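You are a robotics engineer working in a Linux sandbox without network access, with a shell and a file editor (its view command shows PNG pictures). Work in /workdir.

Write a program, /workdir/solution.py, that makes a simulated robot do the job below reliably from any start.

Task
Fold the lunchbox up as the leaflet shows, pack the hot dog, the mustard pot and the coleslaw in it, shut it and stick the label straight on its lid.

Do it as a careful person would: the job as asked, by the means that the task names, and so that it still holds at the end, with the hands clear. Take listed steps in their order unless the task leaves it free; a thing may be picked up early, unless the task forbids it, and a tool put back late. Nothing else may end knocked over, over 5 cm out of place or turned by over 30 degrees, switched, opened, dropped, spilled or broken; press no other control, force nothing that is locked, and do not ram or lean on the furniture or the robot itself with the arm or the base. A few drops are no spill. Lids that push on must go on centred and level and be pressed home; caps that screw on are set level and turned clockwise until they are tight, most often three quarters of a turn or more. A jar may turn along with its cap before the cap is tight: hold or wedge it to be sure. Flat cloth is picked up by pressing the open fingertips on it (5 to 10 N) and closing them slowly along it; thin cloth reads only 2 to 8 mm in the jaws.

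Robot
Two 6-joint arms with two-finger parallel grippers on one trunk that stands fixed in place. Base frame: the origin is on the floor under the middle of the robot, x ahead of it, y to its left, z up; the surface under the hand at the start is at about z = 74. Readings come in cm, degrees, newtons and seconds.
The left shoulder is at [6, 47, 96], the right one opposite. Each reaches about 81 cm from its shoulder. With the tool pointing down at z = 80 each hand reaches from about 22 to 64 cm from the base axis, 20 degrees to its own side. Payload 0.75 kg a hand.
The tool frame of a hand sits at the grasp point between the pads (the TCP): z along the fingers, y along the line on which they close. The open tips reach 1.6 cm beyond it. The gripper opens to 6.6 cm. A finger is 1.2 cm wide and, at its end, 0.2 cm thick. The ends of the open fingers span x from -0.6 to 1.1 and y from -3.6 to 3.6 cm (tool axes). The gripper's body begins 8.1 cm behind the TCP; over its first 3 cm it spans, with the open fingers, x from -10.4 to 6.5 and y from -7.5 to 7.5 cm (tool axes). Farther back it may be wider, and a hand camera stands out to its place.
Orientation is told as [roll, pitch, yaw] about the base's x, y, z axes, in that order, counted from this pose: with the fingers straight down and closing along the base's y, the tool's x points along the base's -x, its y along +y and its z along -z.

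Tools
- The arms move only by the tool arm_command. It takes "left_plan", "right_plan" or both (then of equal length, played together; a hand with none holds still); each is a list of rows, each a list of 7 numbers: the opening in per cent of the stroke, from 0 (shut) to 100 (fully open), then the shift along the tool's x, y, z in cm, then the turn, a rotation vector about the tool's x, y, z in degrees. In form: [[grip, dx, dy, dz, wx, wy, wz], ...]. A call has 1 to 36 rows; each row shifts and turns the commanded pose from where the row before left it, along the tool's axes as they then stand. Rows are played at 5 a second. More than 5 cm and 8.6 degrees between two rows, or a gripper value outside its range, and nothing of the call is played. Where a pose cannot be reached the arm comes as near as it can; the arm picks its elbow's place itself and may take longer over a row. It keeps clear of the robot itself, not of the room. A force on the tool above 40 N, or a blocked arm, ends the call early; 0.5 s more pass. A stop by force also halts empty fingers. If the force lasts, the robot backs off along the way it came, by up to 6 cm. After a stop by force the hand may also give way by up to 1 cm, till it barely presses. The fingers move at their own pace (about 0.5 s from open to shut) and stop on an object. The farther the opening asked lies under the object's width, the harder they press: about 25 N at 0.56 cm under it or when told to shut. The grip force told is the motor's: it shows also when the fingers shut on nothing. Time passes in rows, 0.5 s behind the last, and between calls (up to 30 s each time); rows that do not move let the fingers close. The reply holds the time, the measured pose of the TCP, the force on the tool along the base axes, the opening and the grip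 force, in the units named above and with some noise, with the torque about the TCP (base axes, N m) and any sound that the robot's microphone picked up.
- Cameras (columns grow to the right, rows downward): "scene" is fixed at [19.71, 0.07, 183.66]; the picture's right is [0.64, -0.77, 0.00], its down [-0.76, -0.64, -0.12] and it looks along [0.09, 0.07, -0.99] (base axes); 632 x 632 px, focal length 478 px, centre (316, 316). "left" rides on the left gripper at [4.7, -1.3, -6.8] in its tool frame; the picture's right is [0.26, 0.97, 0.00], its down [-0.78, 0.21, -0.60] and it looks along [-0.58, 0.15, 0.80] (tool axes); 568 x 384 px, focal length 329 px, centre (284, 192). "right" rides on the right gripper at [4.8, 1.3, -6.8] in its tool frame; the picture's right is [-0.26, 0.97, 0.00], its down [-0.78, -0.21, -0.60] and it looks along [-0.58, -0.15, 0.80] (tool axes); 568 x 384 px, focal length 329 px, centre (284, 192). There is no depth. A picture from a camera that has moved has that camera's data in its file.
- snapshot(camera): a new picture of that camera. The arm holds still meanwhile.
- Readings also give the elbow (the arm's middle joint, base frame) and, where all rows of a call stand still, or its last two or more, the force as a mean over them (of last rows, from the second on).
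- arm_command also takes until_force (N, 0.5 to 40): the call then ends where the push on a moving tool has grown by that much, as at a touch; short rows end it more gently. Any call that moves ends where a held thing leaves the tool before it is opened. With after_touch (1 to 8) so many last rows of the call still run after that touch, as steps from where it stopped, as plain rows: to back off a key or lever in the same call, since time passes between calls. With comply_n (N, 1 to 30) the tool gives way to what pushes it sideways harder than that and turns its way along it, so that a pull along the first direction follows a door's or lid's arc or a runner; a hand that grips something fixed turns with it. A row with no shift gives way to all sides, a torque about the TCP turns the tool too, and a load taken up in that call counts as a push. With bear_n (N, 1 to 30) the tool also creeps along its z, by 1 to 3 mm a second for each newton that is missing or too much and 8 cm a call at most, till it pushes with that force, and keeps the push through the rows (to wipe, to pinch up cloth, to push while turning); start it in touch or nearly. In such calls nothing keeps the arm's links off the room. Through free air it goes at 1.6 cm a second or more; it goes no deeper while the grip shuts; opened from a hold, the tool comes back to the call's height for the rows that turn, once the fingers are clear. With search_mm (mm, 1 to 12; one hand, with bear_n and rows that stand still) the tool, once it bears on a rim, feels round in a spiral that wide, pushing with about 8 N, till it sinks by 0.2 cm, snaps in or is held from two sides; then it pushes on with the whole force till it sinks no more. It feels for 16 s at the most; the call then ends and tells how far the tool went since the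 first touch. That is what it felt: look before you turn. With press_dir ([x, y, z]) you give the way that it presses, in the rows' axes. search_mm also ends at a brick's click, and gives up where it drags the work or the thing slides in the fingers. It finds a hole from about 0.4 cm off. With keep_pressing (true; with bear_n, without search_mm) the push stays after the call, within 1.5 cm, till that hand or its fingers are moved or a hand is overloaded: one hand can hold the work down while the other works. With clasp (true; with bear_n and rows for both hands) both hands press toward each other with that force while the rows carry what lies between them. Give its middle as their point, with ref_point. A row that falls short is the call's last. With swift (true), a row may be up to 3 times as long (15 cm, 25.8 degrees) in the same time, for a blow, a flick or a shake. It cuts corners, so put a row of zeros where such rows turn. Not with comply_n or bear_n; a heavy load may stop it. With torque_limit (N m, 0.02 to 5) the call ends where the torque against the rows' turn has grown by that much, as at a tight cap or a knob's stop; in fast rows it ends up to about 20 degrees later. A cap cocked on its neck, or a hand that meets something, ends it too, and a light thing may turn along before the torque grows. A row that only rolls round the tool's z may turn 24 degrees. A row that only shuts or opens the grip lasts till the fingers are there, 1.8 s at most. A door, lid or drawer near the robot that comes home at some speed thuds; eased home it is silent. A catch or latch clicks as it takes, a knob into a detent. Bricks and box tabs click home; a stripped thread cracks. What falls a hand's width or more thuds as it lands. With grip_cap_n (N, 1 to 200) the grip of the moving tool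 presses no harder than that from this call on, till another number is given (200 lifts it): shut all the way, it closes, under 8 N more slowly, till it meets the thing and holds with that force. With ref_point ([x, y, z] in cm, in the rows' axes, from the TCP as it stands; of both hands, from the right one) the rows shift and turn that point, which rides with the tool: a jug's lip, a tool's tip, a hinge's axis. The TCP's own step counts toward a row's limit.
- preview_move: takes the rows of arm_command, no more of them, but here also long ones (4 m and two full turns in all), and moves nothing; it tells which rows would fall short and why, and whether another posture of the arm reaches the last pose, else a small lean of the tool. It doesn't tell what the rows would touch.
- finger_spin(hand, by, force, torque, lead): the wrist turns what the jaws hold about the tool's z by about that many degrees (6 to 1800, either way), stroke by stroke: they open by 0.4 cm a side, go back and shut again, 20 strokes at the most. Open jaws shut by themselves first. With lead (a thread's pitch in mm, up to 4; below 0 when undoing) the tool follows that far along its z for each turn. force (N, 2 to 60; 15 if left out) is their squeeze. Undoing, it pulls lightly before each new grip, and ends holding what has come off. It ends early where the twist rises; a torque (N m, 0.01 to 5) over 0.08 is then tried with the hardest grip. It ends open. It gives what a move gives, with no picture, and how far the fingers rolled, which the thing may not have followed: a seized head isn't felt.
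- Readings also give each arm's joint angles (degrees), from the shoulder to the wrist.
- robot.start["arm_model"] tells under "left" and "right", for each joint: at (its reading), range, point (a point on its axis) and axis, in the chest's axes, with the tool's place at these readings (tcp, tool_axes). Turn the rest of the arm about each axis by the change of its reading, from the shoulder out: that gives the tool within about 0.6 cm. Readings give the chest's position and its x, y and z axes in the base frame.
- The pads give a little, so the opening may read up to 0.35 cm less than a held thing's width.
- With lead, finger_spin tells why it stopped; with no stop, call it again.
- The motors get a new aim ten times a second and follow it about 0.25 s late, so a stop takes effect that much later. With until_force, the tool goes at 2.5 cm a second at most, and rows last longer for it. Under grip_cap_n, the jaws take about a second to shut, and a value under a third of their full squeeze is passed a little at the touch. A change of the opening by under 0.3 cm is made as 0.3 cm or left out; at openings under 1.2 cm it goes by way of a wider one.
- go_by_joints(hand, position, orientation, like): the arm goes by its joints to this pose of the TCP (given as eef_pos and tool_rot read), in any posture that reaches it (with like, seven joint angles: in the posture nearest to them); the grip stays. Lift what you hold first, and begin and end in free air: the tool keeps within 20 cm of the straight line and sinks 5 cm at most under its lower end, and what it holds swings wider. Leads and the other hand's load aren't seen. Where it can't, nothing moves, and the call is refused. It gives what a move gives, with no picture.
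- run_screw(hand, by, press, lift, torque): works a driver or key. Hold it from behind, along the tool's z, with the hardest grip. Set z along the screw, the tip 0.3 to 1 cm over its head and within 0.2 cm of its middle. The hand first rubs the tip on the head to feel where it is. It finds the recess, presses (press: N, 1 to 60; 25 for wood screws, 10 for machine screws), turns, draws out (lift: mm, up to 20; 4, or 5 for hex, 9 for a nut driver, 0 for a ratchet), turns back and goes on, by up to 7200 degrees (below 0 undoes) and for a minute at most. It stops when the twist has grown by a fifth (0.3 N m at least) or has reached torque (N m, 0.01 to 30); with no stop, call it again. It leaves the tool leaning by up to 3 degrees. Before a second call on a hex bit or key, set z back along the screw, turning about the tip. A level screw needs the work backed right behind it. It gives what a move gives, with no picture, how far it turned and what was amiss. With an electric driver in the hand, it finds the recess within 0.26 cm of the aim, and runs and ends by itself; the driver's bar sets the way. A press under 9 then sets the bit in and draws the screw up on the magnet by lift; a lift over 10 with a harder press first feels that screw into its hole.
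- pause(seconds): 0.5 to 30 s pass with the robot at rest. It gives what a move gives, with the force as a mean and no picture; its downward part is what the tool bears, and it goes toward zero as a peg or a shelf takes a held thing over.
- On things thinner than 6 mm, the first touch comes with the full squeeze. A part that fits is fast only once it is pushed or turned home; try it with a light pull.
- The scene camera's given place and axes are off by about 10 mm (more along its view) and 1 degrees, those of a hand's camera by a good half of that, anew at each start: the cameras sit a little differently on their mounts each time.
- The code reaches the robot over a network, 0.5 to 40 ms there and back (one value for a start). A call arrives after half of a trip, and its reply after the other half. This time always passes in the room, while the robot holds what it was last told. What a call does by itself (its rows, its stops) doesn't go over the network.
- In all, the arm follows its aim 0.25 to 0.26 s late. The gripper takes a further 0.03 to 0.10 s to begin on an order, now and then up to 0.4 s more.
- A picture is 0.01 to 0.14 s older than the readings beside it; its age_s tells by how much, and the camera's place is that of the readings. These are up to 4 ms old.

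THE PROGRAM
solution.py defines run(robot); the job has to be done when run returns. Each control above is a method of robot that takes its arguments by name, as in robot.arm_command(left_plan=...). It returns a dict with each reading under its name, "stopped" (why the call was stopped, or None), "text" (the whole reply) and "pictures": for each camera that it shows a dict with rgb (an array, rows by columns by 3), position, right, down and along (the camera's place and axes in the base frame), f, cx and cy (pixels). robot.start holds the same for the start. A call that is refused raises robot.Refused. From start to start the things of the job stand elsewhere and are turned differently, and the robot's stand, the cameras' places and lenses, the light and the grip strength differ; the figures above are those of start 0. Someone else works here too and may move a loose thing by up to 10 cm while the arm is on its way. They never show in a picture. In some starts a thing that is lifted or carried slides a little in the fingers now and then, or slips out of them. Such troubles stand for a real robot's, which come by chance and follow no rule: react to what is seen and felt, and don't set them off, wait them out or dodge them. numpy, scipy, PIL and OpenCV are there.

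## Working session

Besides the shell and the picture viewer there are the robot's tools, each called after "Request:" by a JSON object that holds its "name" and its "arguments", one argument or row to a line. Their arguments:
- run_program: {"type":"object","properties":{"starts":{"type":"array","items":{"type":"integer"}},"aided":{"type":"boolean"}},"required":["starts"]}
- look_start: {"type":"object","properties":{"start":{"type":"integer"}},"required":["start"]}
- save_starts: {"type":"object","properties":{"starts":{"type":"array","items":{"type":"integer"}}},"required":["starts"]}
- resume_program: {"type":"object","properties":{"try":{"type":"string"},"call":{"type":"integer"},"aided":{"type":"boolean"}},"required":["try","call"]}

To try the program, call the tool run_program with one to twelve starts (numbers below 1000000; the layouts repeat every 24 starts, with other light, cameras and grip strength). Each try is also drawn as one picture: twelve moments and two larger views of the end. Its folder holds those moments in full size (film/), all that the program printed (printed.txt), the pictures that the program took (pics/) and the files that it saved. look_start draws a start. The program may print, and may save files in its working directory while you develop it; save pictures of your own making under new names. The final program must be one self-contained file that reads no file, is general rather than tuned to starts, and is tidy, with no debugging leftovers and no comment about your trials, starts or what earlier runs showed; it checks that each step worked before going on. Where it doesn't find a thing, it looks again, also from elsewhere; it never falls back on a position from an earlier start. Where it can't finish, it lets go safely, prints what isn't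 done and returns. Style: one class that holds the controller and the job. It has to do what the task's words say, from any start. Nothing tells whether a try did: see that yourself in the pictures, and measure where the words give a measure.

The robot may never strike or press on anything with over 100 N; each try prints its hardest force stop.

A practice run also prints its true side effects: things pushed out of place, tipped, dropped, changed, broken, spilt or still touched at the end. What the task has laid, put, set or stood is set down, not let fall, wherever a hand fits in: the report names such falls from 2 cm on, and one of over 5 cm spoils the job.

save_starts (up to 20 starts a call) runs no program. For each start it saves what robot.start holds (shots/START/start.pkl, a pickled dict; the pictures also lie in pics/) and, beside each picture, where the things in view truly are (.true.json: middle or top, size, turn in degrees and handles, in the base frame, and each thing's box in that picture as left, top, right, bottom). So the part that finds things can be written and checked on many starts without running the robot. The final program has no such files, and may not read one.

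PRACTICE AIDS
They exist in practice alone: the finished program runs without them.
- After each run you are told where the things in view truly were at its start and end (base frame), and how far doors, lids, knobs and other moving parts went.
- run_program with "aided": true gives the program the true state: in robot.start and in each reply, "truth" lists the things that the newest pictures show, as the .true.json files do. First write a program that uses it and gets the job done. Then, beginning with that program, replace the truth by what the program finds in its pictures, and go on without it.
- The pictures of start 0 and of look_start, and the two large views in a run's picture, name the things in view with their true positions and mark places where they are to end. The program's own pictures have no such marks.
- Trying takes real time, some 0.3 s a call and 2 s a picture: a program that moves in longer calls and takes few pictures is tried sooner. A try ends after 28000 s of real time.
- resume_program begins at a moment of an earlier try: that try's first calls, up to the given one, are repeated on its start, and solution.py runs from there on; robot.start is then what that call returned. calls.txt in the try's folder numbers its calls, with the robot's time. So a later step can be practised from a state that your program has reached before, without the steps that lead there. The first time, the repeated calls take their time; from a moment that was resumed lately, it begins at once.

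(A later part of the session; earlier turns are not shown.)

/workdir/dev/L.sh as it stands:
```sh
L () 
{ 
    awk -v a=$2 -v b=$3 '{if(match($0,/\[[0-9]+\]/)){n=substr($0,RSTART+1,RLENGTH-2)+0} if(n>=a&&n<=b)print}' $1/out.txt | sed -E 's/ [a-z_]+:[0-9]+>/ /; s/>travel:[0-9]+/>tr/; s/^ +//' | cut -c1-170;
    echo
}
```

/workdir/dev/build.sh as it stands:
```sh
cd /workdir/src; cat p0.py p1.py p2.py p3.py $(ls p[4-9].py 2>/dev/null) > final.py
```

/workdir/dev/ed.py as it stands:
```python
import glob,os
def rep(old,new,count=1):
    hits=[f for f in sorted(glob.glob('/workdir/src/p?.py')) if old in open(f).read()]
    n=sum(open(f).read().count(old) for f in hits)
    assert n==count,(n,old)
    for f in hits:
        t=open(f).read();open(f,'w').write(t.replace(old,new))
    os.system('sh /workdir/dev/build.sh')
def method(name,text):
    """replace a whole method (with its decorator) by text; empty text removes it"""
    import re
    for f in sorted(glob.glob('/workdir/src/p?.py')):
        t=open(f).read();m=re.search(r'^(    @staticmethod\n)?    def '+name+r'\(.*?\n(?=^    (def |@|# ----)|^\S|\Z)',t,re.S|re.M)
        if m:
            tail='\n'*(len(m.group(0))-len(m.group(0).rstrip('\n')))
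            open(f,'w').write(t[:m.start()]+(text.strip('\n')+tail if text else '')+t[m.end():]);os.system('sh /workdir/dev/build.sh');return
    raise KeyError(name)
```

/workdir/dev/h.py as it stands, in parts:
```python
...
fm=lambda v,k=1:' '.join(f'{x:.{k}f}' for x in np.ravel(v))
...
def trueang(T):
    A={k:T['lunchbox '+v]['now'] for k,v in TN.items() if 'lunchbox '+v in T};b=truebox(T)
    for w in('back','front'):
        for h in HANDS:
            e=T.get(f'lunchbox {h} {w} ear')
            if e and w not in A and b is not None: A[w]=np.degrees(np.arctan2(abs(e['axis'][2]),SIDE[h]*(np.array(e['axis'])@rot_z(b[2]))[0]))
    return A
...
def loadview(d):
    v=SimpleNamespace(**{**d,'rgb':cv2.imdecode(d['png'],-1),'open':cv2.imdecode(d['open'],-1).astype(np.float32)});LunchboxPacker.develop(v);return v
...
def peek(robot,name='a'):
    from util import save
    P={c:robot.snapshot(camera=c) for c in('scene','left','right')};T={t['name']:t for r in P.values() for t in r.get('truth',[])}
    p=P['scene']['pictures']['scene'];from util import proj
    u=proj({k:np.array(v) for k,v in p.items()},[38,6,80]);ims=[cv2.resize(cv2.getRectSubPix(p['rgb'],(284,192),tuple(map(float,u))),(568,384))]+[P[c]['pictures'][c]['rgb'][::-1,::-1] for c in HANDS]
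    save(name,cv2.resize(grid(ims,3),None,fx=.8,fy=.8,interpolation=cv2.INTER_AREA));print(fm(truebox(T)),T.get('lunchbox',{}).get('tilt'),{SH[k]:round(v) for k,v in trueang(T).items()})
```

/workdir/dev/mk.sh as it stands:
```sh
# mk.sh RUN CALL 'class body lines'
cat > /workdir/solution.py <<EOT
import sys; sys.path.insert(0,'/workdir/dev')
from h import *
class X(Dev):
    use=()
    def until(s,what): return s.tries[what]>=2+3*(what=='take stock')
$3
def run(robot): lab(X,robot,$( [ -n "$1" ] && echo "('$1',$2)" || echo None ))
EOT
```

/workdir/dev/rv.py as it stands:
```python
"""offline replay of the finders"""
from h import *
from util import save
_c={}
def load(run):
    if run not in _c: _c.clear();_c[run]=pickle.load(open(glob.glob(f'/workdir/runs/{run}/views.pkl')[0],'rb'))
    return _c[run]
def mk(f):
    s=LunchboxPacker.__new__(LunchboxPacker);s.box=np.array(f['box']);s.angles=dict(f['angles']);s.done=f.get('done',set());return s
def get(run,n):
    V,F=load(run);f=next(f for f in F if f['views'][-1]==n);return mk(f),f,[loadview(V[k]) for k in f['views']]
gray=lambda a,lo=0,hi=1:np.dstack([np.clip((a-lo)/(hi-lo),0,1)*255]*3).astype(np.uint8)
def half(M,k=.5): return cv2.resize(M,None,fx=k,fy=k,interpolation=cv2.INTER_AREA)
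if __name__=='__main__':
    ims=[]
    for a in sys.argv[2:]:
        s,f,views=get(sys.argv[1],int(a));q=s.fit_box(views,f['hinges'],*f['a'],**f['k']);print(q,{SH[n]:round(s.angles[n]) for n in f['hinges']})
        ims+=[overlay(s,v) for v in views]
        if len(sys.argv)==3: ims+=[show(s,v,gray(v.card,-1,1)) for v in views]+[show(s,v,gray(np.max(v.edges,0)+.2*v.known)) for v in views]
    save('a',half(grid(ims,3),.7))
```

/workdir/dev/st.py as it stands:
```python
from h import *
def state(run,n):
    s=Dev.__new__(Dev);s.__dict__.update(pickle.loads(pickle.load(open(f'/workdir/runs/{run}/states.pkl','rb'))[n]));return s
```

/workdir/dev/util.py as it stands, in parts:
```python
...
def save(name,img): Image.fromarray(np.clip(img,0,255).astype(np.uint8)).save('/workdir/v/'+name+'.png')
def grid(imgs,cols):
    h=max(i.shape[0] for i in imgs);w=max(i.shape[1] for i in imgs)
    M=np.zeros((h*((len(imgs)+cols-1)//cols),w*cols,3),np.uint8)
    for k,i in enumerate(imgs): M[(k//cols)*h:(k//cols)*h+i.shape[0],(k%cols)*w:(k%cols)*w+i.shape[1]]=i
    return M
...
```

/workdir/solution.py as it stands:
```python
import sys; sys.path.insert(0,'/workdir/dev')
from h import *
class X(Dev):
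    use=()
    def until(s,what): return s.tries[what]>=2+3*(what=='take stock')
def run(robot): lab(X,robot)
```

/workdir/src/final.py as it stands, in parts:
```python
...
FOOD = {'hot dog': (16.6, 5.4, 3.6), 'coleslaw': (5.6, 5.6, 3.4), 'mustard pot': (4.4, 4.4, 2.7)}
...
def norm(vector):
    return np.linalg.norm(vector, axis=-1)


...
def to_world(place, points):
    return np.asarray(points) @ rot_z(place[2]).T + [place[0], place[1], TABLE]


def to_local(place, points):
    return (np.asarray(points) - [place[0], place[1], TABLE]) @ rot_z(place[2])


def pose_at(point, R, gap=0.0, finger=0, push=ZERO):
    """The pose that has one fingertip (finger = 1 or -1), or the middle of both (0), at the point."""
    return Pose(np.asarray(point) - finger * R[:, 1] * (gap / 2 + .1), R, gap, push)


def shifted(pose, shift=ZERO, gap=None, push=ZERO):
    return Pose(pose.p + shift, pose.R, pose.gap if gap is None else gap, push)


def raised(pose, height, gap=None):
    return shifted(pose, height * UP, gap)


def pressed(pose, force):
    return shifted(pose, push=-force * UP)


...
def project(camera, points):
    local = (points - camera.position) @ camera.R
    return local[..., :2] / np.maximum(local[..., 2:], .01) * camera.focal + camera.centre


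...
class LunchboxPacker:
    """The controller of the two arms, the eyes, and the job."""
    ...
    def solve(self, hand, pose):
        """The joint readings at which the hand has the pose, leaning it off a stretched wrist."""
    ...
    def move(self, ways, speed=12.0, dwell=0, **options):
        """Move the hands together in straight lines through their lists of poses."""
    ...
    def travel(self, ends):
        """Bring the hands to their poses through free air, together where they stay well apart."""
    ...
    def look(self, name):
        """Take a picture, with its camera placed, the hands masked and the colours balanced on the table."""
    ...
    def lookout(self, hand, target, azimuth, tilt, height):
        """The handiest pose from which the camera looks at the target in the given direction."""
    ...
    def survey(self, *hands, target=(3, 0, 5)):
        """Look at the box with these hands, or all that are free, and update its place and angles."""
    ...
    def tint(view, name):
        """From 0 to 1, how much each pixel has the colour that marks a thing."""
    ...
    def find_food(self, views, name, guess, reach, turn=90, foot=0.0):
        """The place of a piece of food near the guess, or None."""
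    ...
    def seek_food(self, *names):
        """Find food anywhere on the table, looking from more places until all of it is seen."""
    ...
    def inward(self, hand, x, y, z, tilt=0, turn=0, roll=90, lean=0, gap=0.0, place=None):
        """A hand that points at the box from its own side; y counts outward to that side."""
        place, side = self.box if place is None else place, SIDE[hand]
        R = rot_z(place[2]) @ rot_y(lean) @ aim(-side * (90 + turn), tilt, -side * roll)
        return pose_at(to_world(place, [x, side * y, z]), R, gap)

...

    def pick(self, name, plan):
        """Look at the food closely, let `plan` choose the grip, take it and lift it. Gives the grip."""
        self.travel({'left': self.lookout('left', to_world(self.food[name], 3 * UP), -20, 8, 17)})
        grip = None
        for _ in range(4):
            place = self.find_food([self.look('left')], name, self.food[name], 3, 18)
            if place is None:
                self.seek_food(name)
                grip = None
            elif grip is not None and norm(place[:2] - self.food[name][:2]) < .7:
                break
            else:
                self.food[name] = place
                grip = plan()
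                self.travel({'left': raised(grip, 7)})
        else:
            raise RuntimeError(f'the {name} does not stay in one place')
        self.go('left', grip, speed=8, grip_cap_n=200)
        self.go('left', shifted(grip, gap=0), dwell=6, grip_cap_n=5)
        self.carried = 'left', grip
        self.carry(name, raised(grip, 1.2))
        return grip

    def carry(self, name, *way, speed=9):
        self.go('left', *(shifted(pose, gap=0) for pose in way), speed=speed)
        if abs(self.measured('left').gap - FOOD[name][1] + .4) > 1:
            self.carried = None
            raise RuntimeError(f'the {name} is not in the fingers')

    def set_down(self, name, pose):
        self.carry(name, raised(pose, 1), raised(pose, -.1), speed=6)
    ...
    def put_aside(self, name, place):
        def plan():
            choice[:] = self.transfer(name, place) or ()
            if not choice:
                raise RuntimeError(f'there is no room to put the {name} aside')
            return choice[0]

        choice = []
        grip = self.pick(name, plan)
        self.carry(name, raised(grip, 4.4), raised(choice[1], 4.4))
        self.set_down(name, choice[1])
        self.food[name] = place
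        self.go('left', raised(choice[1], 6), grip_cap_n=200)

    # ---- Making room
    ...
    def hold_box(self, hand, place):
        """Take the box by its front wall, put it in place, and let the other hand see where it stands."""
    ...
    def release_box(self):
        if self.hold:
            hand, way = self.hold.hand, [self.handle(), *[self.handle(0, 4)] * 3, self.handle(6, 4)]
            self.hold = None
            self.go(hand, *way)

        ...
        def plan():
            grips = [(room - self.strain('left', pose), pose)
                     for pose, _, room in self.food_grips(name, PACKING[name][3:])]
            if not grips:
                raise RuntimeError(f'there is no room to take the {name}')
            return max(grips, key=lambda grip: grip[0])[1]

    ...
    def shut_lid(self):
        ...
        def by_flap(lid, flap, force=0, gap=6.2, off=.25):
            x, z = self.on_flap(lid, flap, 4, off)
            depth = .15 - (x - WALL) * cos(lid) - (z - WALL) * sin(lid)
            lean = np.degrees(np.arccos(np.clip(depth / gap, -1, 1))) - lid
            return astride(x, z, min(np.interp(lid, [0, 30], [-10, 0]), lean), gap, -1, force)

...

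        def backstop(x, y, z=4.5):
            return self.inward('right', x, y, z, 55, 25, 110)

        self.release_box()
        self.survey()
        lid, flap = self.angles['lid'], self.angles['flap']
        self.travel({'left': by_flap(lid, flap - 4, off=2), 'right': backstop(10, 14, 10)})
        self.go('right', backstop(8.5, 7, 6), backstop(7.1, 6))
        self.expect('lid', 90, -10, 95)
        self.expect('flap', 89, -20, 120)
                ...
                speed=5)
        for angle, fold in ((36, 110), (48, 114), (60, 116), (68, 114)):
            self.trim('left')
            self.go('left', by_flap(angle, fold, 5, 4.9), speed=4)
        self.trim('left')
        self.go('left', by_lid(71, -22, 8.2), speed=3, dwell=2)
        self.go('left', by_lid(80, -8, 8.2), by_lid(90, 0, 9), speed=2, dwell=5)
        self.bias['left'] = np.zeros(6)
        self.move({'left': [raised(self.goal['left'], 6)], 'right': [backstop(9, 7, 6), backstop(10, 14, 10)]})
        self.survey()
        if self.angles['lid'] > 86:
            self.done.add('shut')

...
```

```bash
cd /workdir/dev; cat ev.py; python3 - <<'EOF'
from rv import *
V,F=load('129_start26');ims=[]
for n in (388,392,411,428):
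    v=loadview(V[n]);t=v.T['mustard pot'];u=project(v.camera,np.array(t['centre'])+[0,0,1.3]+F[-1]['shift']*[1,1,0])
    c=cv2.getRectSubPix(v.rgb,(110,110),tuple(map(float,u)));m=cv2.getRectSubPix(LunchboxPacker.tint(v,'mustard pot').astype(np.float32),(110,110),tuple(map(float,u)))
    col=cv2.getRectSubPix(v.colours,(15,15),tuple(map(float,u))).reshape(-1,3).mean(0);r,g,b=col/(col.sum()+.045)
    print(n,u.round(),col.round(2),'2g-r-b',round(2*g-r-b,3),'g-b',round(g-b,3),'rgb',c[48:62,48:62].reshape(-1,3).mean(0).round(),'white',(v.rgb.reshape(-1,3).mean(0)/v.colours.reshape(-1,3).mean(0)).round())
    ims+=[cv2.resize(c,(220,220)),cv2.resize(gray(m),(220,220))]
save('a',np.vstack([grid(ims,4),cv2.resize(np.hstack([loadview(V[n]).rgb for n in(392,428)]),(880,297))]))
EOF
```

```text
"""score the food and label finders on recorded views: ev.py kind runs..."""
from rv import *
kind=sys.argv[1];R={}
for d in sorted(sum((glob.glob(f'/workdir/runs/{p}*/views.pkl') for p in sys.argv[2:]),[])):
    run=d.split('/')[-2];V,F=load(run)
    for f in F:
        if f['kind']!=kind: continue
        s=mk(f);views=[loadview(V[k]) for k in f['views']];name=f['a'][0] if kind=='food' else 'label'
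        t=trueplace(Dev.merged(views),name);sc=[];rate=s.rate
        def spy(v,l,p,pl):
            r=rate(v,l,p,pl)
            if len(pl)==1: sc.append(r[0]/(p[2].clip(0).sum() if kind=='food' else 1))
            return r
        s.rate=spy;p=(s.find_food if kind=='food' else s.find_label)(views,*f['a'],**f['k'])
        if t is None:
            if views[0].T: print(run,f['views'],name,'absent',p,f'{max(sc):.2f}')
            continue
        t=t+f['shift']*[1,1,0]
        if p is None: print(run,f['views'],name,'MISS',f'{max(sc):.2f}',fm(t-f['a'][kind=='food']));continue
        e=np.r_[(p-t)[:2],((p-t+90)[2]%180-90)*(name in('hot dog','label'))];R.setdefault(name,[]).append([*e,max(sc)])
        if (abs(e)>[.5,.5,2.5]).any(): print(run,f['views'],name,fm(e),f'{max(sc):.2f}')
for n,r in R.items(): r=np.array(r);print(n,len(r),'mean',fm(r.mean(0),2),'sd',fm(r.std(0),2),'min score',fm(np.sort(r[:,3])[:5],2))
388 [ 89. 203.] [0.07 0.06 0.05] 2g-r-b -0.023 g-b 0.033 rgb [16. 12. 10.] white [228. 212. 195.]
392 [294. 262.] [0.95 0.85 0.63] 2g-r-b 0.049 g-b 0.089 rgb [240. 202. 139.] white [250. 233. 216.]
411 [341. 313.] [0.91 0.74 0.43] 2g-r-b 0.067 g-b 0.147 rgb [223. 167.  87.] white [244. 226. 208.]
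428 [288.  97.] [0.94 0.83 0.62] 2g-r-b 0.041 g-b 0.088 rgb [242. 206. 143.] white [255. 248. 233.]
```

View /workdir/v/a.png

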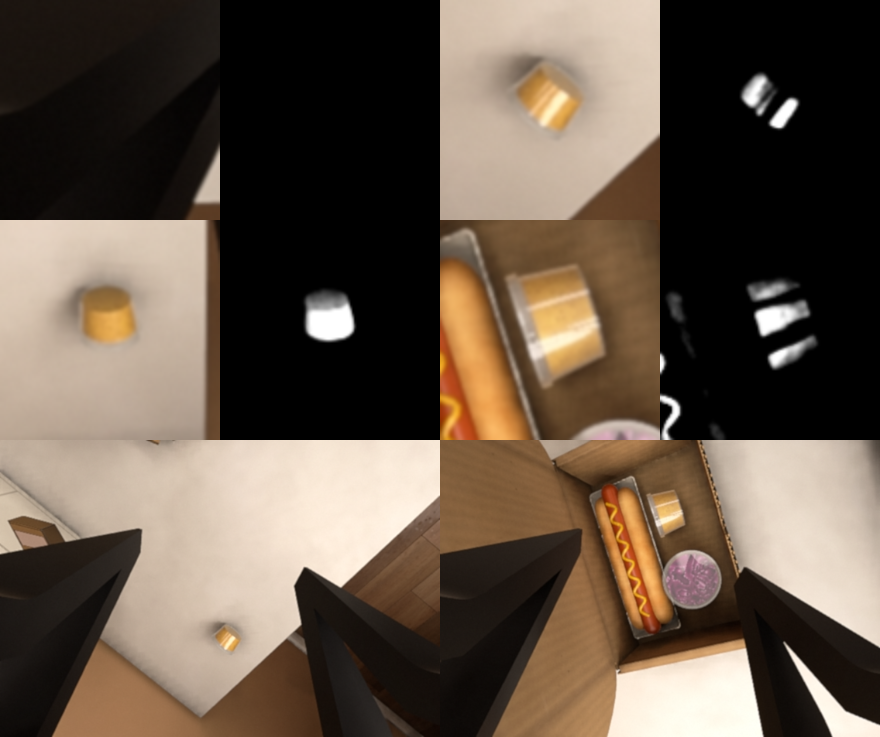

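```bash
cd /workdir/runs; grep -B9 -A9 -m1 'left the tool' 129_start26/out.txt | cut -c1-170; for d in 1[012]*; do [ -f $d/out.txt ] && grep -B3 'left the tool' $d/out.txt | grep -A1 -E 'carry' | grep -B1 'left the tool' | grep carry | sed "s/^/$d/" | cut -c1-200; done; grep -l 'not in the fingers' */out.txt */printed.txt
```

```text
  [57] 84.8 lay_out:1186>put_aside:1171>pick:1087>travel:596 L(9.5 25.9 16.9) e(-0 0 -1) F(-11 2 -1) g6.59
* mustard pot[58] (50.7 27.4 0.0) err(-0.1 -0.4 0.0)
  [59] 88.6 lay_out:1186>put_aside:1171>pick:1099>travel:596 L(12.2 26.1 8.2) e(1 1 2) F(-12 7 -1) g6.59
* mustard pot[60] (50.7 27.5 0.0) err(-0.1 -0.3 0.0)
  [61] 90.2 lay_out:1186>put_aside:1171>pick:1102 L(11.8 25.9 1.0) e(-3 -1 -0) F(3 -1 4) g6.59
  [62] 93.7 lay_out:1186>put_aside:1171>pick:1103 L(11.7 25.9 0.7) e(-5 -1 -3) F(-6 3 4) g4.14
  [63] 94.5 lay_out:1186>put_aside:1171>pick:1105>carry:1109 L(11.8 25.9 2.0) e(-3 -1 -2) F(-2 2 -5) g4.14
  [64] 97.8 lay_out:1186>put_aside:1172>carry:1109 L(10.2 45.8 5.4) e(-0 -1 -0) F(-17 1 0) g4.14
  [65] 99.4 lay_out:1186>put_aside:1173>set_down:1115>carry:1109 L(10.5 46.2 2.7) e(3 3 18) F(2 -1 4) g3.85
   !! stopped in row 4 (left hand): the held thing left the tool; the commanded pose is now the measured one
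  [68] 101.7 lay_out:1186>put_aside:1173>set_down:1115>carry:1109 L(10.6 46.2 2.6) e(4 3 17) F(-6 0 21) g3.81
  [69] 103.0 lay_out:1186>put_aside:1173>set_down:1116 L(10.0 46.1 1.5) e(-1 2 5) F(9 -0 -1) g6.59
  [70] 104.2 lay_out:1186>put_aside:1175 L(10.1 46.1 7.2) e(-1 2 2) F(-2 -0 -6) g6.59
  [71] 107.5 lay_out:1187>survey:952>travel:596 L(-3.1 15.8 26.1) e(-2 1 1) F(11 -2 -1) g6.59 R(1.9 -13.0 26.2) e(-2 -1 2) F(-3 -13 -3) g6.59
* fit[74] q0.38 true(28.0 9.8 -27.1) err(0.0 -0.1 0.3) 
  [75] 111.4 lay_out:1189>slide_blank:1207>travel:596 L(0.1 12.5 2.1) e(1 -0 -1) F(2 -1 4) g0.00 R(4.1 -6.2 2.1) e(1 -2 -1) F(2 2 3) g0.00
  [76] 112.3 lay_out:1189>slide_blank:1208 L(-0.1 12.5 0.2) e(-1 -0 -0) F(2 -1 6) g0.00 R(4.1 -6.3 0.2) e(1 -3 -0) F(-2 -6 8) g0.00
  [77] 113.3 lay_out:1189>slide_blank:1210 L(-0.1 12.5 0.1) e(-1 -0 -0) F(2 1 16) g0.00 R(4.2 -6.3 0.2) e(2 -3 -0) F(-1 -2 19) g0.00
  [78] 114.2 lay_out:1189>slide_blank:1210 L(-0.2 12.4 0.2) e(2 3 0) F(10 -6 -2) g0.00 R(4.2 -6.2 0.2) e(-9 -3 0) F(-10 -14 20) g0.00
112_start3  [322] 585.6 pack:1560>pick:1082>carry:1086 L(-8.1 33.2 3.0) e(2 -9 8) F(-0 -0 1) g4.08
122_start4  [42] 60.8 lay_out:1166>put_aside:1152>carry:1089 L(8.2 26.6 5.4) e(-15 -69 0) F(-4 0 -0) g2.13
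129_start26  [65] 99.4 lay_out:1186>put_aside:1173>set_down:1115>carry:1109 L(10.5 46.2 2.7) e(3 3 18) F(2 -1 4) g3.85
109_start10/out.txt
112_start0/out.txt
112_start12/out.txt
112_start3/out.txt
122_start1/out.txt
122_start4/out.txt
123_start40/printed.txt
```

```bash
cd /workdir/dev; python3 - <<'EOF'
from rv import *
V,F=load('129_start26');last={}
for n,v in V.items():
    for k in FOOD:
        t=v['T'].get(k)
        if t and (k not in last or norm(np.array(t['centre'])-last[k])>.3): last[k]=np.array(t['centre']);print(n,k,t['centre'],t['yaw'],t.get('tilt'))
EOF
cd ../runs; for d in 109_start10 112_start0 112_start12 112_start3 122_start1 122_start4; do echo $d; grep -B3 -m1 'not in the fingers' $d/out.txt | sed -E 's/[a-z_]+:[0-9]+>//g' | cut -c1-110; done
```

```text
3 hot dog [50.2, 36.2, 75.8] 175.0 0
3 coleslaw [30.4, 42.4, 75.7] 15.0 0
3 mustard pot [50.7, 27.6, 75.3] -15.0 0
47 hot dog [50.5, 46.1, 75.8] 179.0 0
58 coleslaw [30.3, 46.4, 75.7] 14.0 0
72 hot dog [50.8, 46.2, 75.8] 180.0 0
72 mustard pot [61.5, 45.8, 76.0] 54.0 79
353 hot dog [37.1, 12.0, 76.1] -91.0 0
361 hot dog [40.9, 11.9, 76.1] -88.0 0
379 coleslaw [35.3, 15.8, 76.0] 13.0 0
425 mustard pot [36.0, 8.6, 76.3] 27.0 79
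109_start10
  [39] 53.3 pick:1079 L(18.9 24.5 1.0) e(-1 0 0) F(2 0 4) g6.60
  [40] 59.0 pick:1080 L(18.6 24.5 0.7) e(-4 -0 -3) F(-1 -1 2) g0.00
  [41] 59.7 carry:1086 L(18.5 24.6 2.1) e(-4 0 -1) F(-1 -0 -7) g0.00
While trying to make room: the coleslaw is not in the fingers
112_start0
  [315] 594.1 pick:1079 L(18.3 33.9 0.8) e(-3 -1 -2) F(4 0 4) g6.55
  [316] 600.1 pick:1080 L(18.1 33.9 0.5) e(-5 -2 -5) F(0 -1 4) g0.00
  [317] 600.8 carry:1086 L(18.0 33.9 1.9) e(-6 -2 -3) F(0 -0 -7) g0.00
While trying to pack the coleslaw: the coleslaw is not in the fingers
112_start12
  [50] 74.6 pick:1079 L(16.7 21.2 1.0) e(-2 -1 0) F(2 -0 5) g6.57
  [51] 80.5 pick:1080 L(16.5 21.3 0.7) e(-3 -0 -3) F(1 0 3) g0.00
  [52] 81.3 carry:1086 L(16.6 21.3 2.2) e(-3 -0 0) F(-1 0 -7) g0.00
While trying to make room: the coleslaw is not in the fingers
112_start3
  [322] 585.6 carry:1086 L(-8.1 33.2 3.0) e(2 -9 8) F(-0 -0 1) g4.08
   !! stopped in row 1 (left hand): the held thing left the tool; the commanded pose is now the measured one
  [325] 588.9 carry:1086 L(-8.2 33.8 3.0) e(2 -4 8) F(-3 -2 12) g3.58
While trying to pack the hot dog: the hot dog is not in the fingers
122_start1
  [61] 92.4 pick:1082 L(26.0 17.7 0.9) e(-2 -1 -1) F(2 -1 2) g6.59
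  [62] 98.3 pick:1083 L(25.8 17.8 0.3) e(-4 0 -7) F(0 -1 2) g0.00
  [63] 99.2 carry:1089 L(26.0 17.7 2.1) e(-2 -1 -1) F(7 -2 -6) g0.00
While trying to make room: the mustard pot is not in the fingers
122_start4
  [42] 60.8 carry:1089 L(8.2 26.6 5.4) e(-15 -69 0) F(-4 0 -0) g2.13
   !! stopped in row 3 (left hand): the held thing left the tool; the commanded pose is now the measured one
  [45] 64.9 carry:1089 L(9.7 33.5 5.4) e(-1 0 0) F(9 -1 -4) g0.00
While trying to make room: the hot dog is not in the fingers
```

```bash
cd /workdir/runs; . ../dev/L.sh; L 129_start26 30 57 | cut -c1-130; cd ../dev; python3 - <<'EOF'
from rv import *
V,F=load('129_start26')
for f in F[:12]:
    if f['kind']=='food': print(f['views'],f['a'],fm(f['box']))
EOF
```

```text
## [30] 46s make room
[31] 48.1 seek_label:1036>tr R(20.2 -37.4 28.8) e(1 2 -2) F(-7 -3 -4) g6.59
* label[32] (34.9 -28.2 -36.2) err(0.1 0.2 -0.2)
[33] 49.9 seek_food:1004>tr L(-13.4 31.4 27.1) e(-0 2 1) F(-9 2 -5) g6.59
* hot dog[34] (49.9 36.1 -4.9) err(-0.4 -0.4 0.1)
* coleslaw[34] (30.2 42.5 0.0) err(-0.3 -0.2 0.0)
* mustard pot[34] (50.4 27.6 0.0) err(-0.4 -0.2 0.0)
[35] 53.0 put_aside:1171>pick:1087>tr L(5.4 33.6 17.0) e(-0 2 0) F(-14 0 -1) g6.59
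* hot dog[36] (50.3 36.2 -5.4) err(-0.0 -0.3 -0.4)
[37] 55.1 put_aside:1171>pick:1099>tr L(7.9 33.7 8.1) e(1 1 1) F(3 -0 3) g6.59
* hot dog[38] (50.5 36.2 -6.8) err(0.2 -0.3 -1.8)
[39] 56.7 put_aside:1171>pick:1102 L(7.8 33.5 1.1) e(0 -2 1) F(3 -2 4) g6.59
[40] 59.6 put_aside:1171>pick:1103 L(7.7 33.4 0.8) e(-1 -2 -2) F(0 0 6) g5.29
[41] 60.4 put_aside:1171>pick:1105>carry:1109 L(7.5 33.4 1.9) e(-3 -2 -3) F(-2 1 -7) g5.29
[42] 62.7 put_aside:1172>carry:1109 L(-2.2 39.4 5.3) e(1 -1 -1) F(10 -1 -5) g5.25
[43] 64.0 put_aside:1173>set_down:1115>carry:1109 L(-2.4 39.6 0.9) e(-1 1 -0) F(3 0 4) g5.25
[44] 65.4 put_aside:1173>set_down:1116 L(-2.5 39.6 0.9) e(-2 1 -1) F(7 1 -7) g6.55
[45] 66.5 put_aside:1175 L(-2.3 39.9 7.0) e(0 4 0) F(-2 1 -8) g6.55
[46] 68.5 put_aside:1171>pick:1087>tr L(-15.2 30.2 17.2) e(-2 2 2) F(10 0 -2) g6.55
* coleslaw[47] (30.1 42.1 0.0) err(-0.4 -0.6 0.0)
[48] 70.4 put_aside:1171>pick:1099>tr L(-13.1 29.6 7.9) e(-2 -0 -1) F(1 -0 4) g6.55
* coleslaw[49] (30.4 42.2 0.0) err(-0.1 -0.5 0.0)
[50] 72.0 put_aside:1171>pick:1102 L(-12.9 29.7 0.9) e(0 0 -1) F(4 -1 5) g6.55
[51] 75.0 put_aside:1171>pick:1103 L(-13.0 29.6 0.8) e(-1 -0 -2) F(2 -1 6) g5.11
[52] 75.8 put_aside:1171>pick:1105>carry:1109 L(-13.0 29.7 2.1) e(-1 0 -1) F(-3 -0 -9) g5.11
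[53] 77.3 put_aside:1172>carry:1109 L(-14.6 33.2 5.6) e(2 1 2) F(9 -2 -7) g5.11
[54] 78.8 put_aside:1173>set_down:1115>carry:1109 L(-15.0 33.3 1.0) e(-2 2 1) F(3 0 5) g5.11
[55] 80.1 put_aside:1173>set_down:1116 L(-15.1 33.1 1.1) e(-4 0 1) F(4 -1 -8) g6.59
[56] 81.2 put_aside:1175 L(-14.8 33.3 7.1) e(-0 2 1) F(-1 1 -8) g6.59
[57] 84.8 put_aside:1171>pick:1087>tr L(9.5 25.9 16.9) e(-0 0 -1) F(-11 2 -1) g6.59

[34] ('hot dog', array([37., 41.,  0.]), 24) 28.0 9.8 -27.1
[34] ('coleslaw', array([37., 41.,  0.]), 24) 28.0 9.8 -27.1
[34] ('mustard pot', array([37., 41.,  0.]), 24) 28.0 9.8 -27.1
[36] ('hot dog', array([49.92, 36.08, -4.92]), 3, 18) 28.0 9.8 -27.1
[38] ('hot dog', array([50.3 , 36.16, -5.4 ]), 3, 18) 28.0 9.8 -27.1
[47] ('coleslaw', array([30.22, 42.46,  0.  ]), 3, 18) 28.0 9.8 -27.1
[49] ('coleslaw', array([30.06, 42.08,  0.  ]), 3, 18) 28.0 9.8 -27.1
[58] ('mustard pot', array([50.38, 27.62,  0.  ]), 3, 18) 28.0 9.8 -27.1
[60] ('mustard pot', array([50.68, 27.4 ,  0.  ]), 3, 18) 28.0 9.8 -27.1
[86] ('hot dog', array([37., 41.,  0.]), 24) 30.2 6.6 0.0
```

```bash
cd /workdir/dev; python3 - <<'EOF'
from ed import *
method('pick','''
    def pick(self, name, plan):
        """Let `plan` choose the grip, come down watching the food, take it and lift it. Gives the grip."""
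        def seen():
            return self.find_food([self.look('left')], name, self.food[name], 3, 18)

        def stays(height, tolerance):
            self.go('left', raised(grip, height), speed=8, grip_cap_n=200)
            now = seen()
            return now is not None and norm(now[:2] - self.food[name][:2]) < tolerance

        self.travel({'left': self.lookout('left', to_world(self.food[name], 3 * UP), -20, 8, 17)})
        for looks in (3, 3, 2, 1, 1):
            place = seen()
            if place is None:
                self.seek_food(*self.food)
            else:
                self.food[name] = place
            grip = plan()
            self.travel({'left': raised(grip, 7)})
            if all(itertools.starmap(stays, ((7, .7), (3.4, 1), (0, 1.2))[:looks])):
                break
            self.go('left', raised(grip, 7))
        else:
            raise RuntimeError(f'the {name} does not stay in one place')
        self.go('left', shifted(grip, gap=0), dwell=6, grip_cap_n=5)
        self.carried = 'left', grip
        self.carry(name, raised(grip, 1.2))
        return grip
''')
rep('''        self.go('left', raised(choice[1], 6), grip_cap_n=200)
''','''        self.go('left', raised(choice[1], 7), grip_cap_n=200)
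        now = self.find_food([self.look('left')], name, place, 3, 18)
        if now is None or norm(now[:2] - place[:2]) > 1:
            self.seek_food(*FOOD)
''')
EOF
cd ..; sh dev/mk.sh 129_start34 455 "    watch=('shut_lid',);cams=('left','right','scene');shown=2;every=1
    def see(s,tag,cams=None):
        if s.goal['left'].p[2]>74+15.9: return
        super().see(tag,cams)
    def survey(s,*a,**k):
        if hasattr(s.D,'shots'): raise Stop
        return super().survey(*a,**k)"
```

```text
(no output)
```

Request:
{"name": "resume_program", "arguments": {
  "try": "129_start34",
  "call": 455,
  "aided": true
}}

```text
start 34: the program ran to its end; ended at 865 s after 54 calls; force stops 0; side effects: none; picture: runs/130_start34/film.png
truly, at the start (base frame, cm): lunchbox middle [29.7, 15.2, 74.1], turned -62.0 degrees; hot dog middle [42.6, 34.9, 76.1], turned 15.0 degrees; lunchbox inside top [30.1, 15.4, 74.3], turned -62.0 degrees; mustard pot middle [54.4, 46.0, 75.3], turned 158.0 degrees; coleslaw middle [35.1, 45.7, 75.7], turned 1.0 degrees; label middle [42.4, -34.1, 81.5], turned -84.0 degrees; lunchbox right front ear middle [27.4, -0.6, 74.2], turned to -0.0 degrees (shut 90.0, open 0.0); lunchbox right outer wall middle [36.0, 3.2, 74.2], turned to -0.0 degrees (shut 90.0, open 0.0); lunchbox right wall top middle [37.6, 0.2, 74.2], turned to -0.0 degrees (shut 90.0, open 0.0); lunchbox front wall middle [21.3, 10.7, 74.1], turned to 0.0 degrees (shut 90.0, open 0.0); lunchbox right inner wall middle [39.2, -2.9, 74.2], turned to -0.0 degrees (shut 90.0, open 0.0); lunchbox right back ear middle [44.1, 8.2, 74.1], turned to 0.0 degrees (shut 90.0, open 0.0); lunchbox back wall middle [38.2, 19.6, 74.1], turned to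 -0.0 degrees (shut 90.0, open 0.0); lunchbox left back ear middle [32.1, 31.0, 74.2], turned to 0.0 degrees (shut 90.0, open 0.0); lunchbox left lid wing middle [41.2, 34.3, 74.1], turned to -0.0 degrees (shut 90.0, open 0.0); lunchbox left inner wall middle [20.2, 33.3, 74.2], turned to -0.0 degrees (shut 90.0, open 0.0)
truly, at the end (base frame, cm): label middle [42.4, -34.1, 81.5], turned -84.0 degrees; lunchbox lid middle [39.0, 6.2, 80.3], turned to 90.3 degrees (shut 90.0, open 0.0); lunchbox tuck flap middle [32.8, 6.3, 77.3], turned to 89.3 degrees (shut 90.0, open 0.0); lunchbox front wall middle [32.5, 6.3, 77.3], turned to 89.1 degrees (shut 90.0, open 0.0); lunchbox right wall top middle [38.9, -3.8, 80.5], turned to 81.9 degrees (shut 90.0, open 0.0); lunchbox right lid wing middle [38.8, -2.9, 77.9], turned to 91.2 degrees (shut 90.0, open 0.0); lunchbox right front ear middle [35.3, -3.7, 77.2], turned to 89.6 degrees (shut 90.0, open 0.0); lunchbox right outer wall middle [38.9, -4.1, 77.3], turned to 89.6 degrees (shut 90.0, open 0.0); lunchbox right inner wall middle [38.9, -3.4, 77.4], turned to 97.4 degrees (shut 90.0, open 0.0); lunchbox left wall top middle [39.1, 16.3, 80.5], turned to 82.2 degrees (shut 90.0, open 0.0); lunchbox back wall middle [45.3, 6.2, 77.3], turned to 91.2 degrees (shut 90.0, open 0.0); lunchbox left inner wall middle [39.1, 15.9, 77.4], turned to 97.1 degrees (shut 90.0, open 0.0); lunchbox left outer wall middle [39.1, 16.6, 77.3], turned to 89.6 degrees (shut 90.0, open 0.0); lunchbox leaflet middle [72.1, 5.0, 88.3], turned -90.0 degrees; label feeder middle [45.0, -33.8, 77.7], turned -84.0 degrees
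truly, parts that move: lunchbox right front ear turns from 90 (shut) to 0 (open) degrees: -0 at the start, -31.2 to 147.8 on the way, 89.6 at the end; lunchbox right outer wall turns from 90 (shut) to 0 (open) degrees: -0 at the start, -0 to 90.4 on the way, 89.6 at the end; lunchbox right wall top turns from 90 (shut) to 0 (open) degrees: -0 at the start, -0 to 99.5 on the way, 81.9 at the end; lunchbox front wall turns from 90 (shut) to 0 (open) degrees: 0 at the start, 0 to 149.2 on the way, 89.1 at the end; lunchbox right inner wall turns from 90 (shut) to 0 (open) degrees: -0 at the start, -0.1 to 110.2 on the way, 97.4 at the end; lunchbox right back ear turns from 90 (shut) to 0 (open) degrees: 0 at the start, -45.5 to 150 on the way, 89.6 at the end; lunchbox back wall turns from 90 (shut) to 0 (open) degrees: -0 at the start, -0.1 to 152.3 on the way, 91.2 at the end; lunchbox left back ear turns from 90 (shut) to 0 (open) degrees: 0 at the start, -45.5 to 148.7 on the way, 89.6 at the end
```

```bash
cd /workdir/runs; tail -n 24 130_start34/out.txt
```

```text
  [467] 846.6 shut_lid:1693 R(6.7 -6.1 3.7) e(-4 -1 -8) F(10 6 -2) g0.00
  [468] 847.7 shut_lid:1696 L(5.3 -1.6 21.4) e(3 -1 1) F(13 -13 3) g6.39
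  [469] 849.1 shut_lid:1696 L(3.2 -1.6 18.2) e(1 -1 -1) F(11 -11 4) g6.39
  [470] 850.4 shut_lid:1696 L(1.0 -1.6 15.1) e(-1 -1 -5) F(-1 -0 7) g6.42
% 1696.2 -0.3 -0.2 -0.4 Lid=21 T=111 rO=90
  [474] 852.0 shut_lid:1700 L(-0.6 -1.4 14.0) e(2 1 6) F(9 -10 5) g4.92
% 1700.0 -0.3 -0.2 -0.4 Lid=29
  [478] 853.3 shut_lid:1700 L(-1.8 -1.5 11.6) e(-0 0 0) F(6 -10 4) g4.95
% 1700.0 -0.3 -0.2 -0.4 Lid=45 T=119
  [482] 854.7 shut_lid:1700 L(-2.7 -1.5 9.6) e(-2 0 -1) F(4 -8 2) g4.95
% 1700.0 -0.3 -0.2 -0.4 Lid=59
  [486] 856.1 shut_lid:1700 L(-3.2 -1.4 7.7) e(-2 1 -7) F(-1 -2 6) g4.97
% 1700.0 -0.2 -0.1 -0.4 Lid=72 lO=90
  [490] 857.8 shut_lid:1702 L(-4.0 -1.5 8.6) e(5 0 5) F(2 -3 -4) g6.60
% 1702.0 -0.3 -0.1 -0.4 Lid=66 T=102
  [494] 859.2 shut_lid:1703 L(-4.9 -1.6 7.6) e(1 -1 -0) F(-6 6 3) g6.58
% 1703.0 -0.3 -0.1 -0.4 Lid=79 T=98
  [498] 861.8 shut_lid:1703 L(-5.6 -1.3 6.6) e(4 2 -1) F(-5 8 4) g6.55
% 1703.1 -0.3 -0.1 -0.4 Lid=90 T=89
  [502] 863.1 shut_lid:1705 L(-5.5 -1.5 12.7) e(5 -0 0) F(-0 0 -6) g6.55 R(8.9 -7.1 5.8) e(-1 -1 -2) F(-18 -11 4) g0.00
% 1705.0 -0.3 -0.1 -0.4 
  [506] 864.7 shut_lid:1705 L(-5.4 -1.5 12.8) e(5 -0 1) F(1 -0 -7) g6.55 R(9.9 -14.1 9.7) e(-1 -1 -3) F(16 8 -7) g0.00
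% 1705.1 -0.3 -0.1 -0.4 
## end [509] 865s real 52s
```

```bash
cd /workdir; cat > solution.py <<'EOF'
import sys; sys.path.insert(0,'/workdir/dev')
from h import *
def run(robot):
    peek(robot)
EOF
cd dev; python3 - <<'EOF'
from rv import *
V,F=load('129_start34')
for n in (458,459,460,472,473,474):
    T=V[n]['T'];print(n,{SH[k]:round(v) for k,v in trueang(T).items()},[(k,T[k]['centre'],T[k].get('tilt')) for k in (*FOOD,'lunchbox') if k in T])
EOF
```

```text
458 {'Lid': 1, 'T': 56, 'lO': 90, 'lT': 82, 'lI': 97, 'lW': 93, 'rO': 90, 'rT': 82, 'rI': 98, 'rW': 91} [('hot dog', [42.4, 6.3, 76.1], 0), ('coleslaw', [36.9, 9.8, 76.0], 0), ('mustard pot', [37.0, 2.3, 75.6], 0), ('lunchbox', [39.0, 6.2, 74.1], 0)]
459 {'Lid': 1, 'T': 56, 'lO': 90, 'lT': 82, 'lI': 97, 'lW': 93, 'rO': 90, 'rT': 82, 'rI': 98, 'rW': 91} [('hot dog', [42.4, 6.3, 76.1], 0), ('coleslaw', [36.9, 9.8, 76.0], 0), ('mustard pot', [37.0, 2.3, 75.6], 0), ('lunchbox', [39.0, 6.2, 74.1], 0)]
460 {'Lid': 1, 'T': 56, 'lO': 90, 'lT': 82, 'lI': 97, 'lW': 93, 'rO': 90, 'rT': 82, 'rI': 98, 'rW': 91} [('hot dog', [42.4, 6.3, 76.1], 0), ('coleslaw', [36.9, 9.8, 76.0], 0), ('mustard pot', [37.0, 2.3, 75.6], 0), ('lunchbox', [39.0, 6.2, 74.1], 0)]
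472 {'F': 90, 'B': 89, 'Lid': 16, 'T': 58, 'lO': 90, 'lT': 82, 'lI': 97, 'lW': 93, 'rT': 82, 'rW': 91} [('hot dog', [35.2, 7.0, 76.1], 0), ('coleslaw', [30.0, 10.7, 76.0], 0), ('mustard pot', [30.4, 2.9, 75.6], 0), ('lunchbox', [31.9, 7.0, 74.1], 0)]
473 {'F': 90, 'B': 89, 'Lid': 16, 'T': 58, 'lO': 90, 'lT': 82, 'lI': 97, 'lW': 93, 'rT': 82, 'rW': 91} [('hot dog', [35.2, 7.0, 76.1], 0), ('coleslaw', [30.0, 10.7, 76.0], 0), ('mustard pot', [30.4, 2.9, 75.6], 0), ('lunchbox', [31.9, 7.0, 74.1], 0)]
474 {'F': 90, 'B': 89, 'Lid': 16, 'T': 58, 'lO': 90, 'lT': 82, 'lI': 97, 'lW': 93, 'rT': 82, 'rW': 91} [('hot dog', [35.2, 7.0, 76.1], 0), ('coleslaw', [30.0, 10.7, 76.0], 0), ('mustard pot', [30.4, 2.9, 75.6], 0), ('lunchbox', [31.9, 7.0, 74.1], 0)]
```

Request:
{"name": "resume_program", "arguments": {
  "try": "129_start34",
  "call": 468,
  "aided": true
}}

```text
start 34: the program ran to its end; ended at 854 s after 3 calls; force stops 0; side effects: lunch box lid is still touched; lunch box flap is still touched; picture: runs/131_start34/film.png
truly, at the start (base frame, cm): lunchbox middle [29.7, 15.2, 74.1], turned -62.0 degrees; hot dog middle [42.6, 34.9, 76.1], turned 15.0 degrees; lunchbox inside top [30.1, 15.4, 74.3], turned -62.0 degrees; mustard pot middle [54.4, 46.0, 75.3], turned 158.0 degrees; coleslaw middle [35.1, 45.7, 75.7], turned 1.0 degrees; label middle [42.4, -34.1, 81.5], turned -84.0 degrees; lunchbox right front ear middle [27.4, -0.6, 74.2], turned to -0.0 degrees (shut 90.0, open 0.0); lunchbox right outer wall middle [36.0, 3.2, 74.2], turned to -0.0 degrees (shut 90.0, open 0.0); lunchbox right wall top middle [37.6, 0.2, 74.2], turned to -0.0 degrees (shut 90.0, open 0.0); lunchbox front wall middle [21.3, 10.7, 74.1], turned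 to 0.0 degrees (shut 90.0, open 0.0); lunchbox right inner wall middle [39.2, -2.9, 74.2], turned to -0.0 degrees (shut 90.0, open 0.0); lunchbox right back ear middle [44.1, 8.2, 74.1], turned to 0.0 degrees (shut 90.0, open 0.0); lunchbox back wall middle [38.2, 19.6, 74.1], turned to -0.0 degrees (shut 90.0, open 0.0); lunchbox left back ear middle [32.1, 31.0, 74.2], turned to 0.0 degrees (shut 90.0, open 0.0); lunchbox left lid wing middle [41.2, 34.3, 74.1], turned to -0.0 degrees (shut 90.0, open 0.0); lunchbox left inner wall middle [20.2, 33.3, 74.2], turned to -0.0 degrees (shut 90.0, open 0.0)
truly, at the end (base frame, cm): lunchbox middle [34.4, 5.9, 74.1], turned -90.0 degrees; hot dog middle [37.7, 5.9, 76.1], turned 89.0 degrees; lunchbox inside top [34.8, 5.9, 74.3], turned -90.0 degrees; mustard pot middle [32.7, 1.9, 75.6], turned 158.0 degrees; coleslaw middle [32.4, 9.6, 76.0], turned 150.0 degrees; label middle [42.4, -34.1, 81.5], turned -84.0 degrees; lunchbox lid middle [36.9, 5.9, 85.4], turned to 36.3 degrees (shut 90.0, open 0.0); lunchbox tuck flap middle [31.4, 5.9, 88.1], turned to 105.8 degrees (shut 90.0, open 0.0); lunchbox right lid wing middle [34.9, -3.3, 84.1], turned to 91.2 degrees (shut 90.0, open 0.0); lunchbox right wall top middle [34.4, -4.1, 80.5], turned to 81.8 degrees (shut 90.0, open 0.0); lunchbox back wall middle [40.7, 5.8, 77.3], turned to 91.2 degrees (shut 90.0, open 0.0); lunchbox front wall middle [28.0, 5.9, 77.3], turned to 90.5 degrees (shut 90.0, open 0.0); lunchbox right inner wall middle [34.4, -3.8, 77.4], turned to 97.5 degrees (shut 90.0, open 0.0); lunchbox right outer wall middle [34.4, -4.5, 77.3], turned to 89.6 degrees (shut 90.0, open 0.0); lunchbox left inner wall middle [34.4, 15.5, 77.4], turned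 to 97.1 degrees (shut 90.0, open 0.0); lunchbox left outer wall middle [34.4, 16.2, 77.3], turned to 89.6 degrees (shut 90.0, open 0.0)
truly, parts that move: lunchbox right front ear turns from 90 (shut) to 0 (open) degrees: -0 at the start, -0 to -0 on the way, -0 at the end; lunchbox right outer wall turns from 90 (shut) to 0 (open) degrees: -0 at the start, -0 to 89.6 on the way, 89.6 at the end; lunchbox right wall top turns from 90 (shut) to 0 (open) degrees: -0 at the start, -0 to 81.8 on the way, 81.8 at the end; lunchbox front wall turns from 90 (shut) to 0 (open) degrees: 0 at the start, 0 to 90.5 on the way, 90.5 at the end; lunchbox right inner wall turns from 90 (shut) to 0 (open) degrees: -0 at the start, -0 to 97.6 on the way, 97.5 at the end; lunchbox right back ear turns from 90 (shut) to 0 (open) degrees: 0 at the start, 0 to 0 on the way, 0 at the end; lunchbox back wall turns from 90 (shut) to 0 (open) degrees: -0 at the start, -0 to 91.2 on the way, 91.2 at the end; lunchbox left back ear turns from 90 (shut) to 0 (open) degrees: 0 at the start, 0 to 0 on the way, 0 at the end
34.4 5.9 -0.1 0 {'F': 90, 'B': 91, 'Lid': 36, 'T': 106, 'lO': 90, 'lT': 82, 'lI': 97, 'lW': 93, 'rO': 90, 'rT': 82, 'rI': 98, 'rW': 91}
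```

View /workdir/v/a.png

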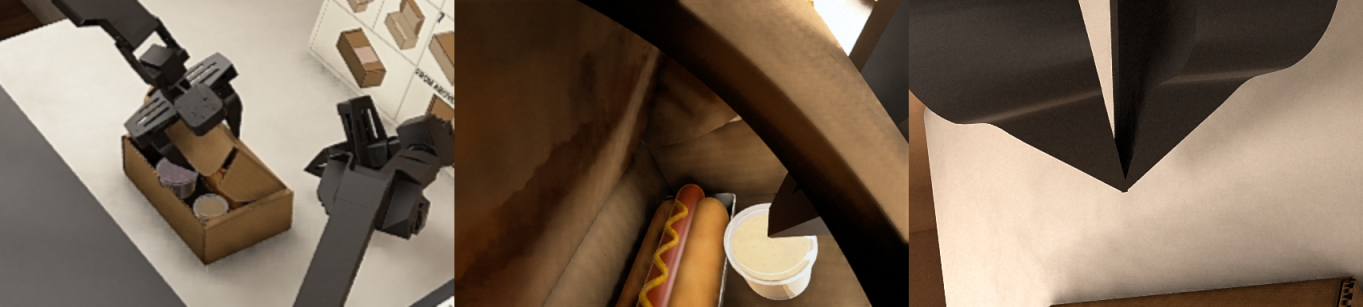

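```bash
cd /workdir/dev; python3 - <<'EOF'
from ed import *
rep('''        def backstop(x, y, z=4.5):
            return self.inward('right', x, y, z, 55, 25, 110)

        self.release_box()
        self.survey()
        lid, flap = self.angles['lid'], self.angles['flap']
        self.travel({'left': by_flap(lid, flap - 4, off=2), 'right': backstop(10, 14, 10)})
        self.go('right', backstop(8.5, 7, 6), backstop(7.1, 6))
''','''        def on_wall(y, z):
            pose = self.inward('right', 2, y, WALL + z, 55, 15, 100)
            return pose_at(pose.p, pose.R, 1.3, 1)

        if (abs(self.box - LID_PLACE) > [2, 3, 8]).any():
            self.hold_box('right', LID_PLACE)
        self.release_box()
        self.survey()
        lid, flap = self.angles['lid'], self.angles['flap']
        self.travel({'left': by_flap(lid, flap - 4, off=2), 'right': on_wall(13, 2)})
        self.go('right', on_wall(11.5, .7), on_wall(9.7, .7), on_wall(9.7, .1), pressed(on_wall(9.7, .1), 14), speed=5)
''')
rep('''        self.move({'left': [raised(self.goal['left'], 6)], 'right': [backstop(9, 7, 6), backstop(10, 14, 10)]})
''','''        self.go('left', raised(self.goal['left'], 6))
        self.go('right', on_wall(9.7, .1), on_wall(10.5, 1.5), on_wall(14, 4))
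''')
from st import *
s=state('129_start34',455)
p=s.inward('right',2,9.7,6.55,55,15,100);P=pose_at(p.p,p.R,1.3,1)
print(to_local(s.box,[P.p+k*P.R[:,1]*.75 for k in(1,-1)]),s.solve('right',P))
EOF
cd ..; sh dev/mk.sh 129_start34 455 "    watch=('shut_lid',);cams=('right','scene');shown=1;every=1
    def see(s,tag,cams=None):
        if s.goal['left'].p[2]>74+19 and s.goal['right'].push[2]==0: return
        super().see(tag,cams)
    def survey(s,*a,**k):
        if hasattr(s.D,'shots'): raise Stop
        return super().survey(*a,**k)"
```

```text
[[  2.    -9.7    6.55]
 [  1.97 -10.59   5.34]] [ 32.24  45.41  87.43  74.86  53.36 -17.92]
```

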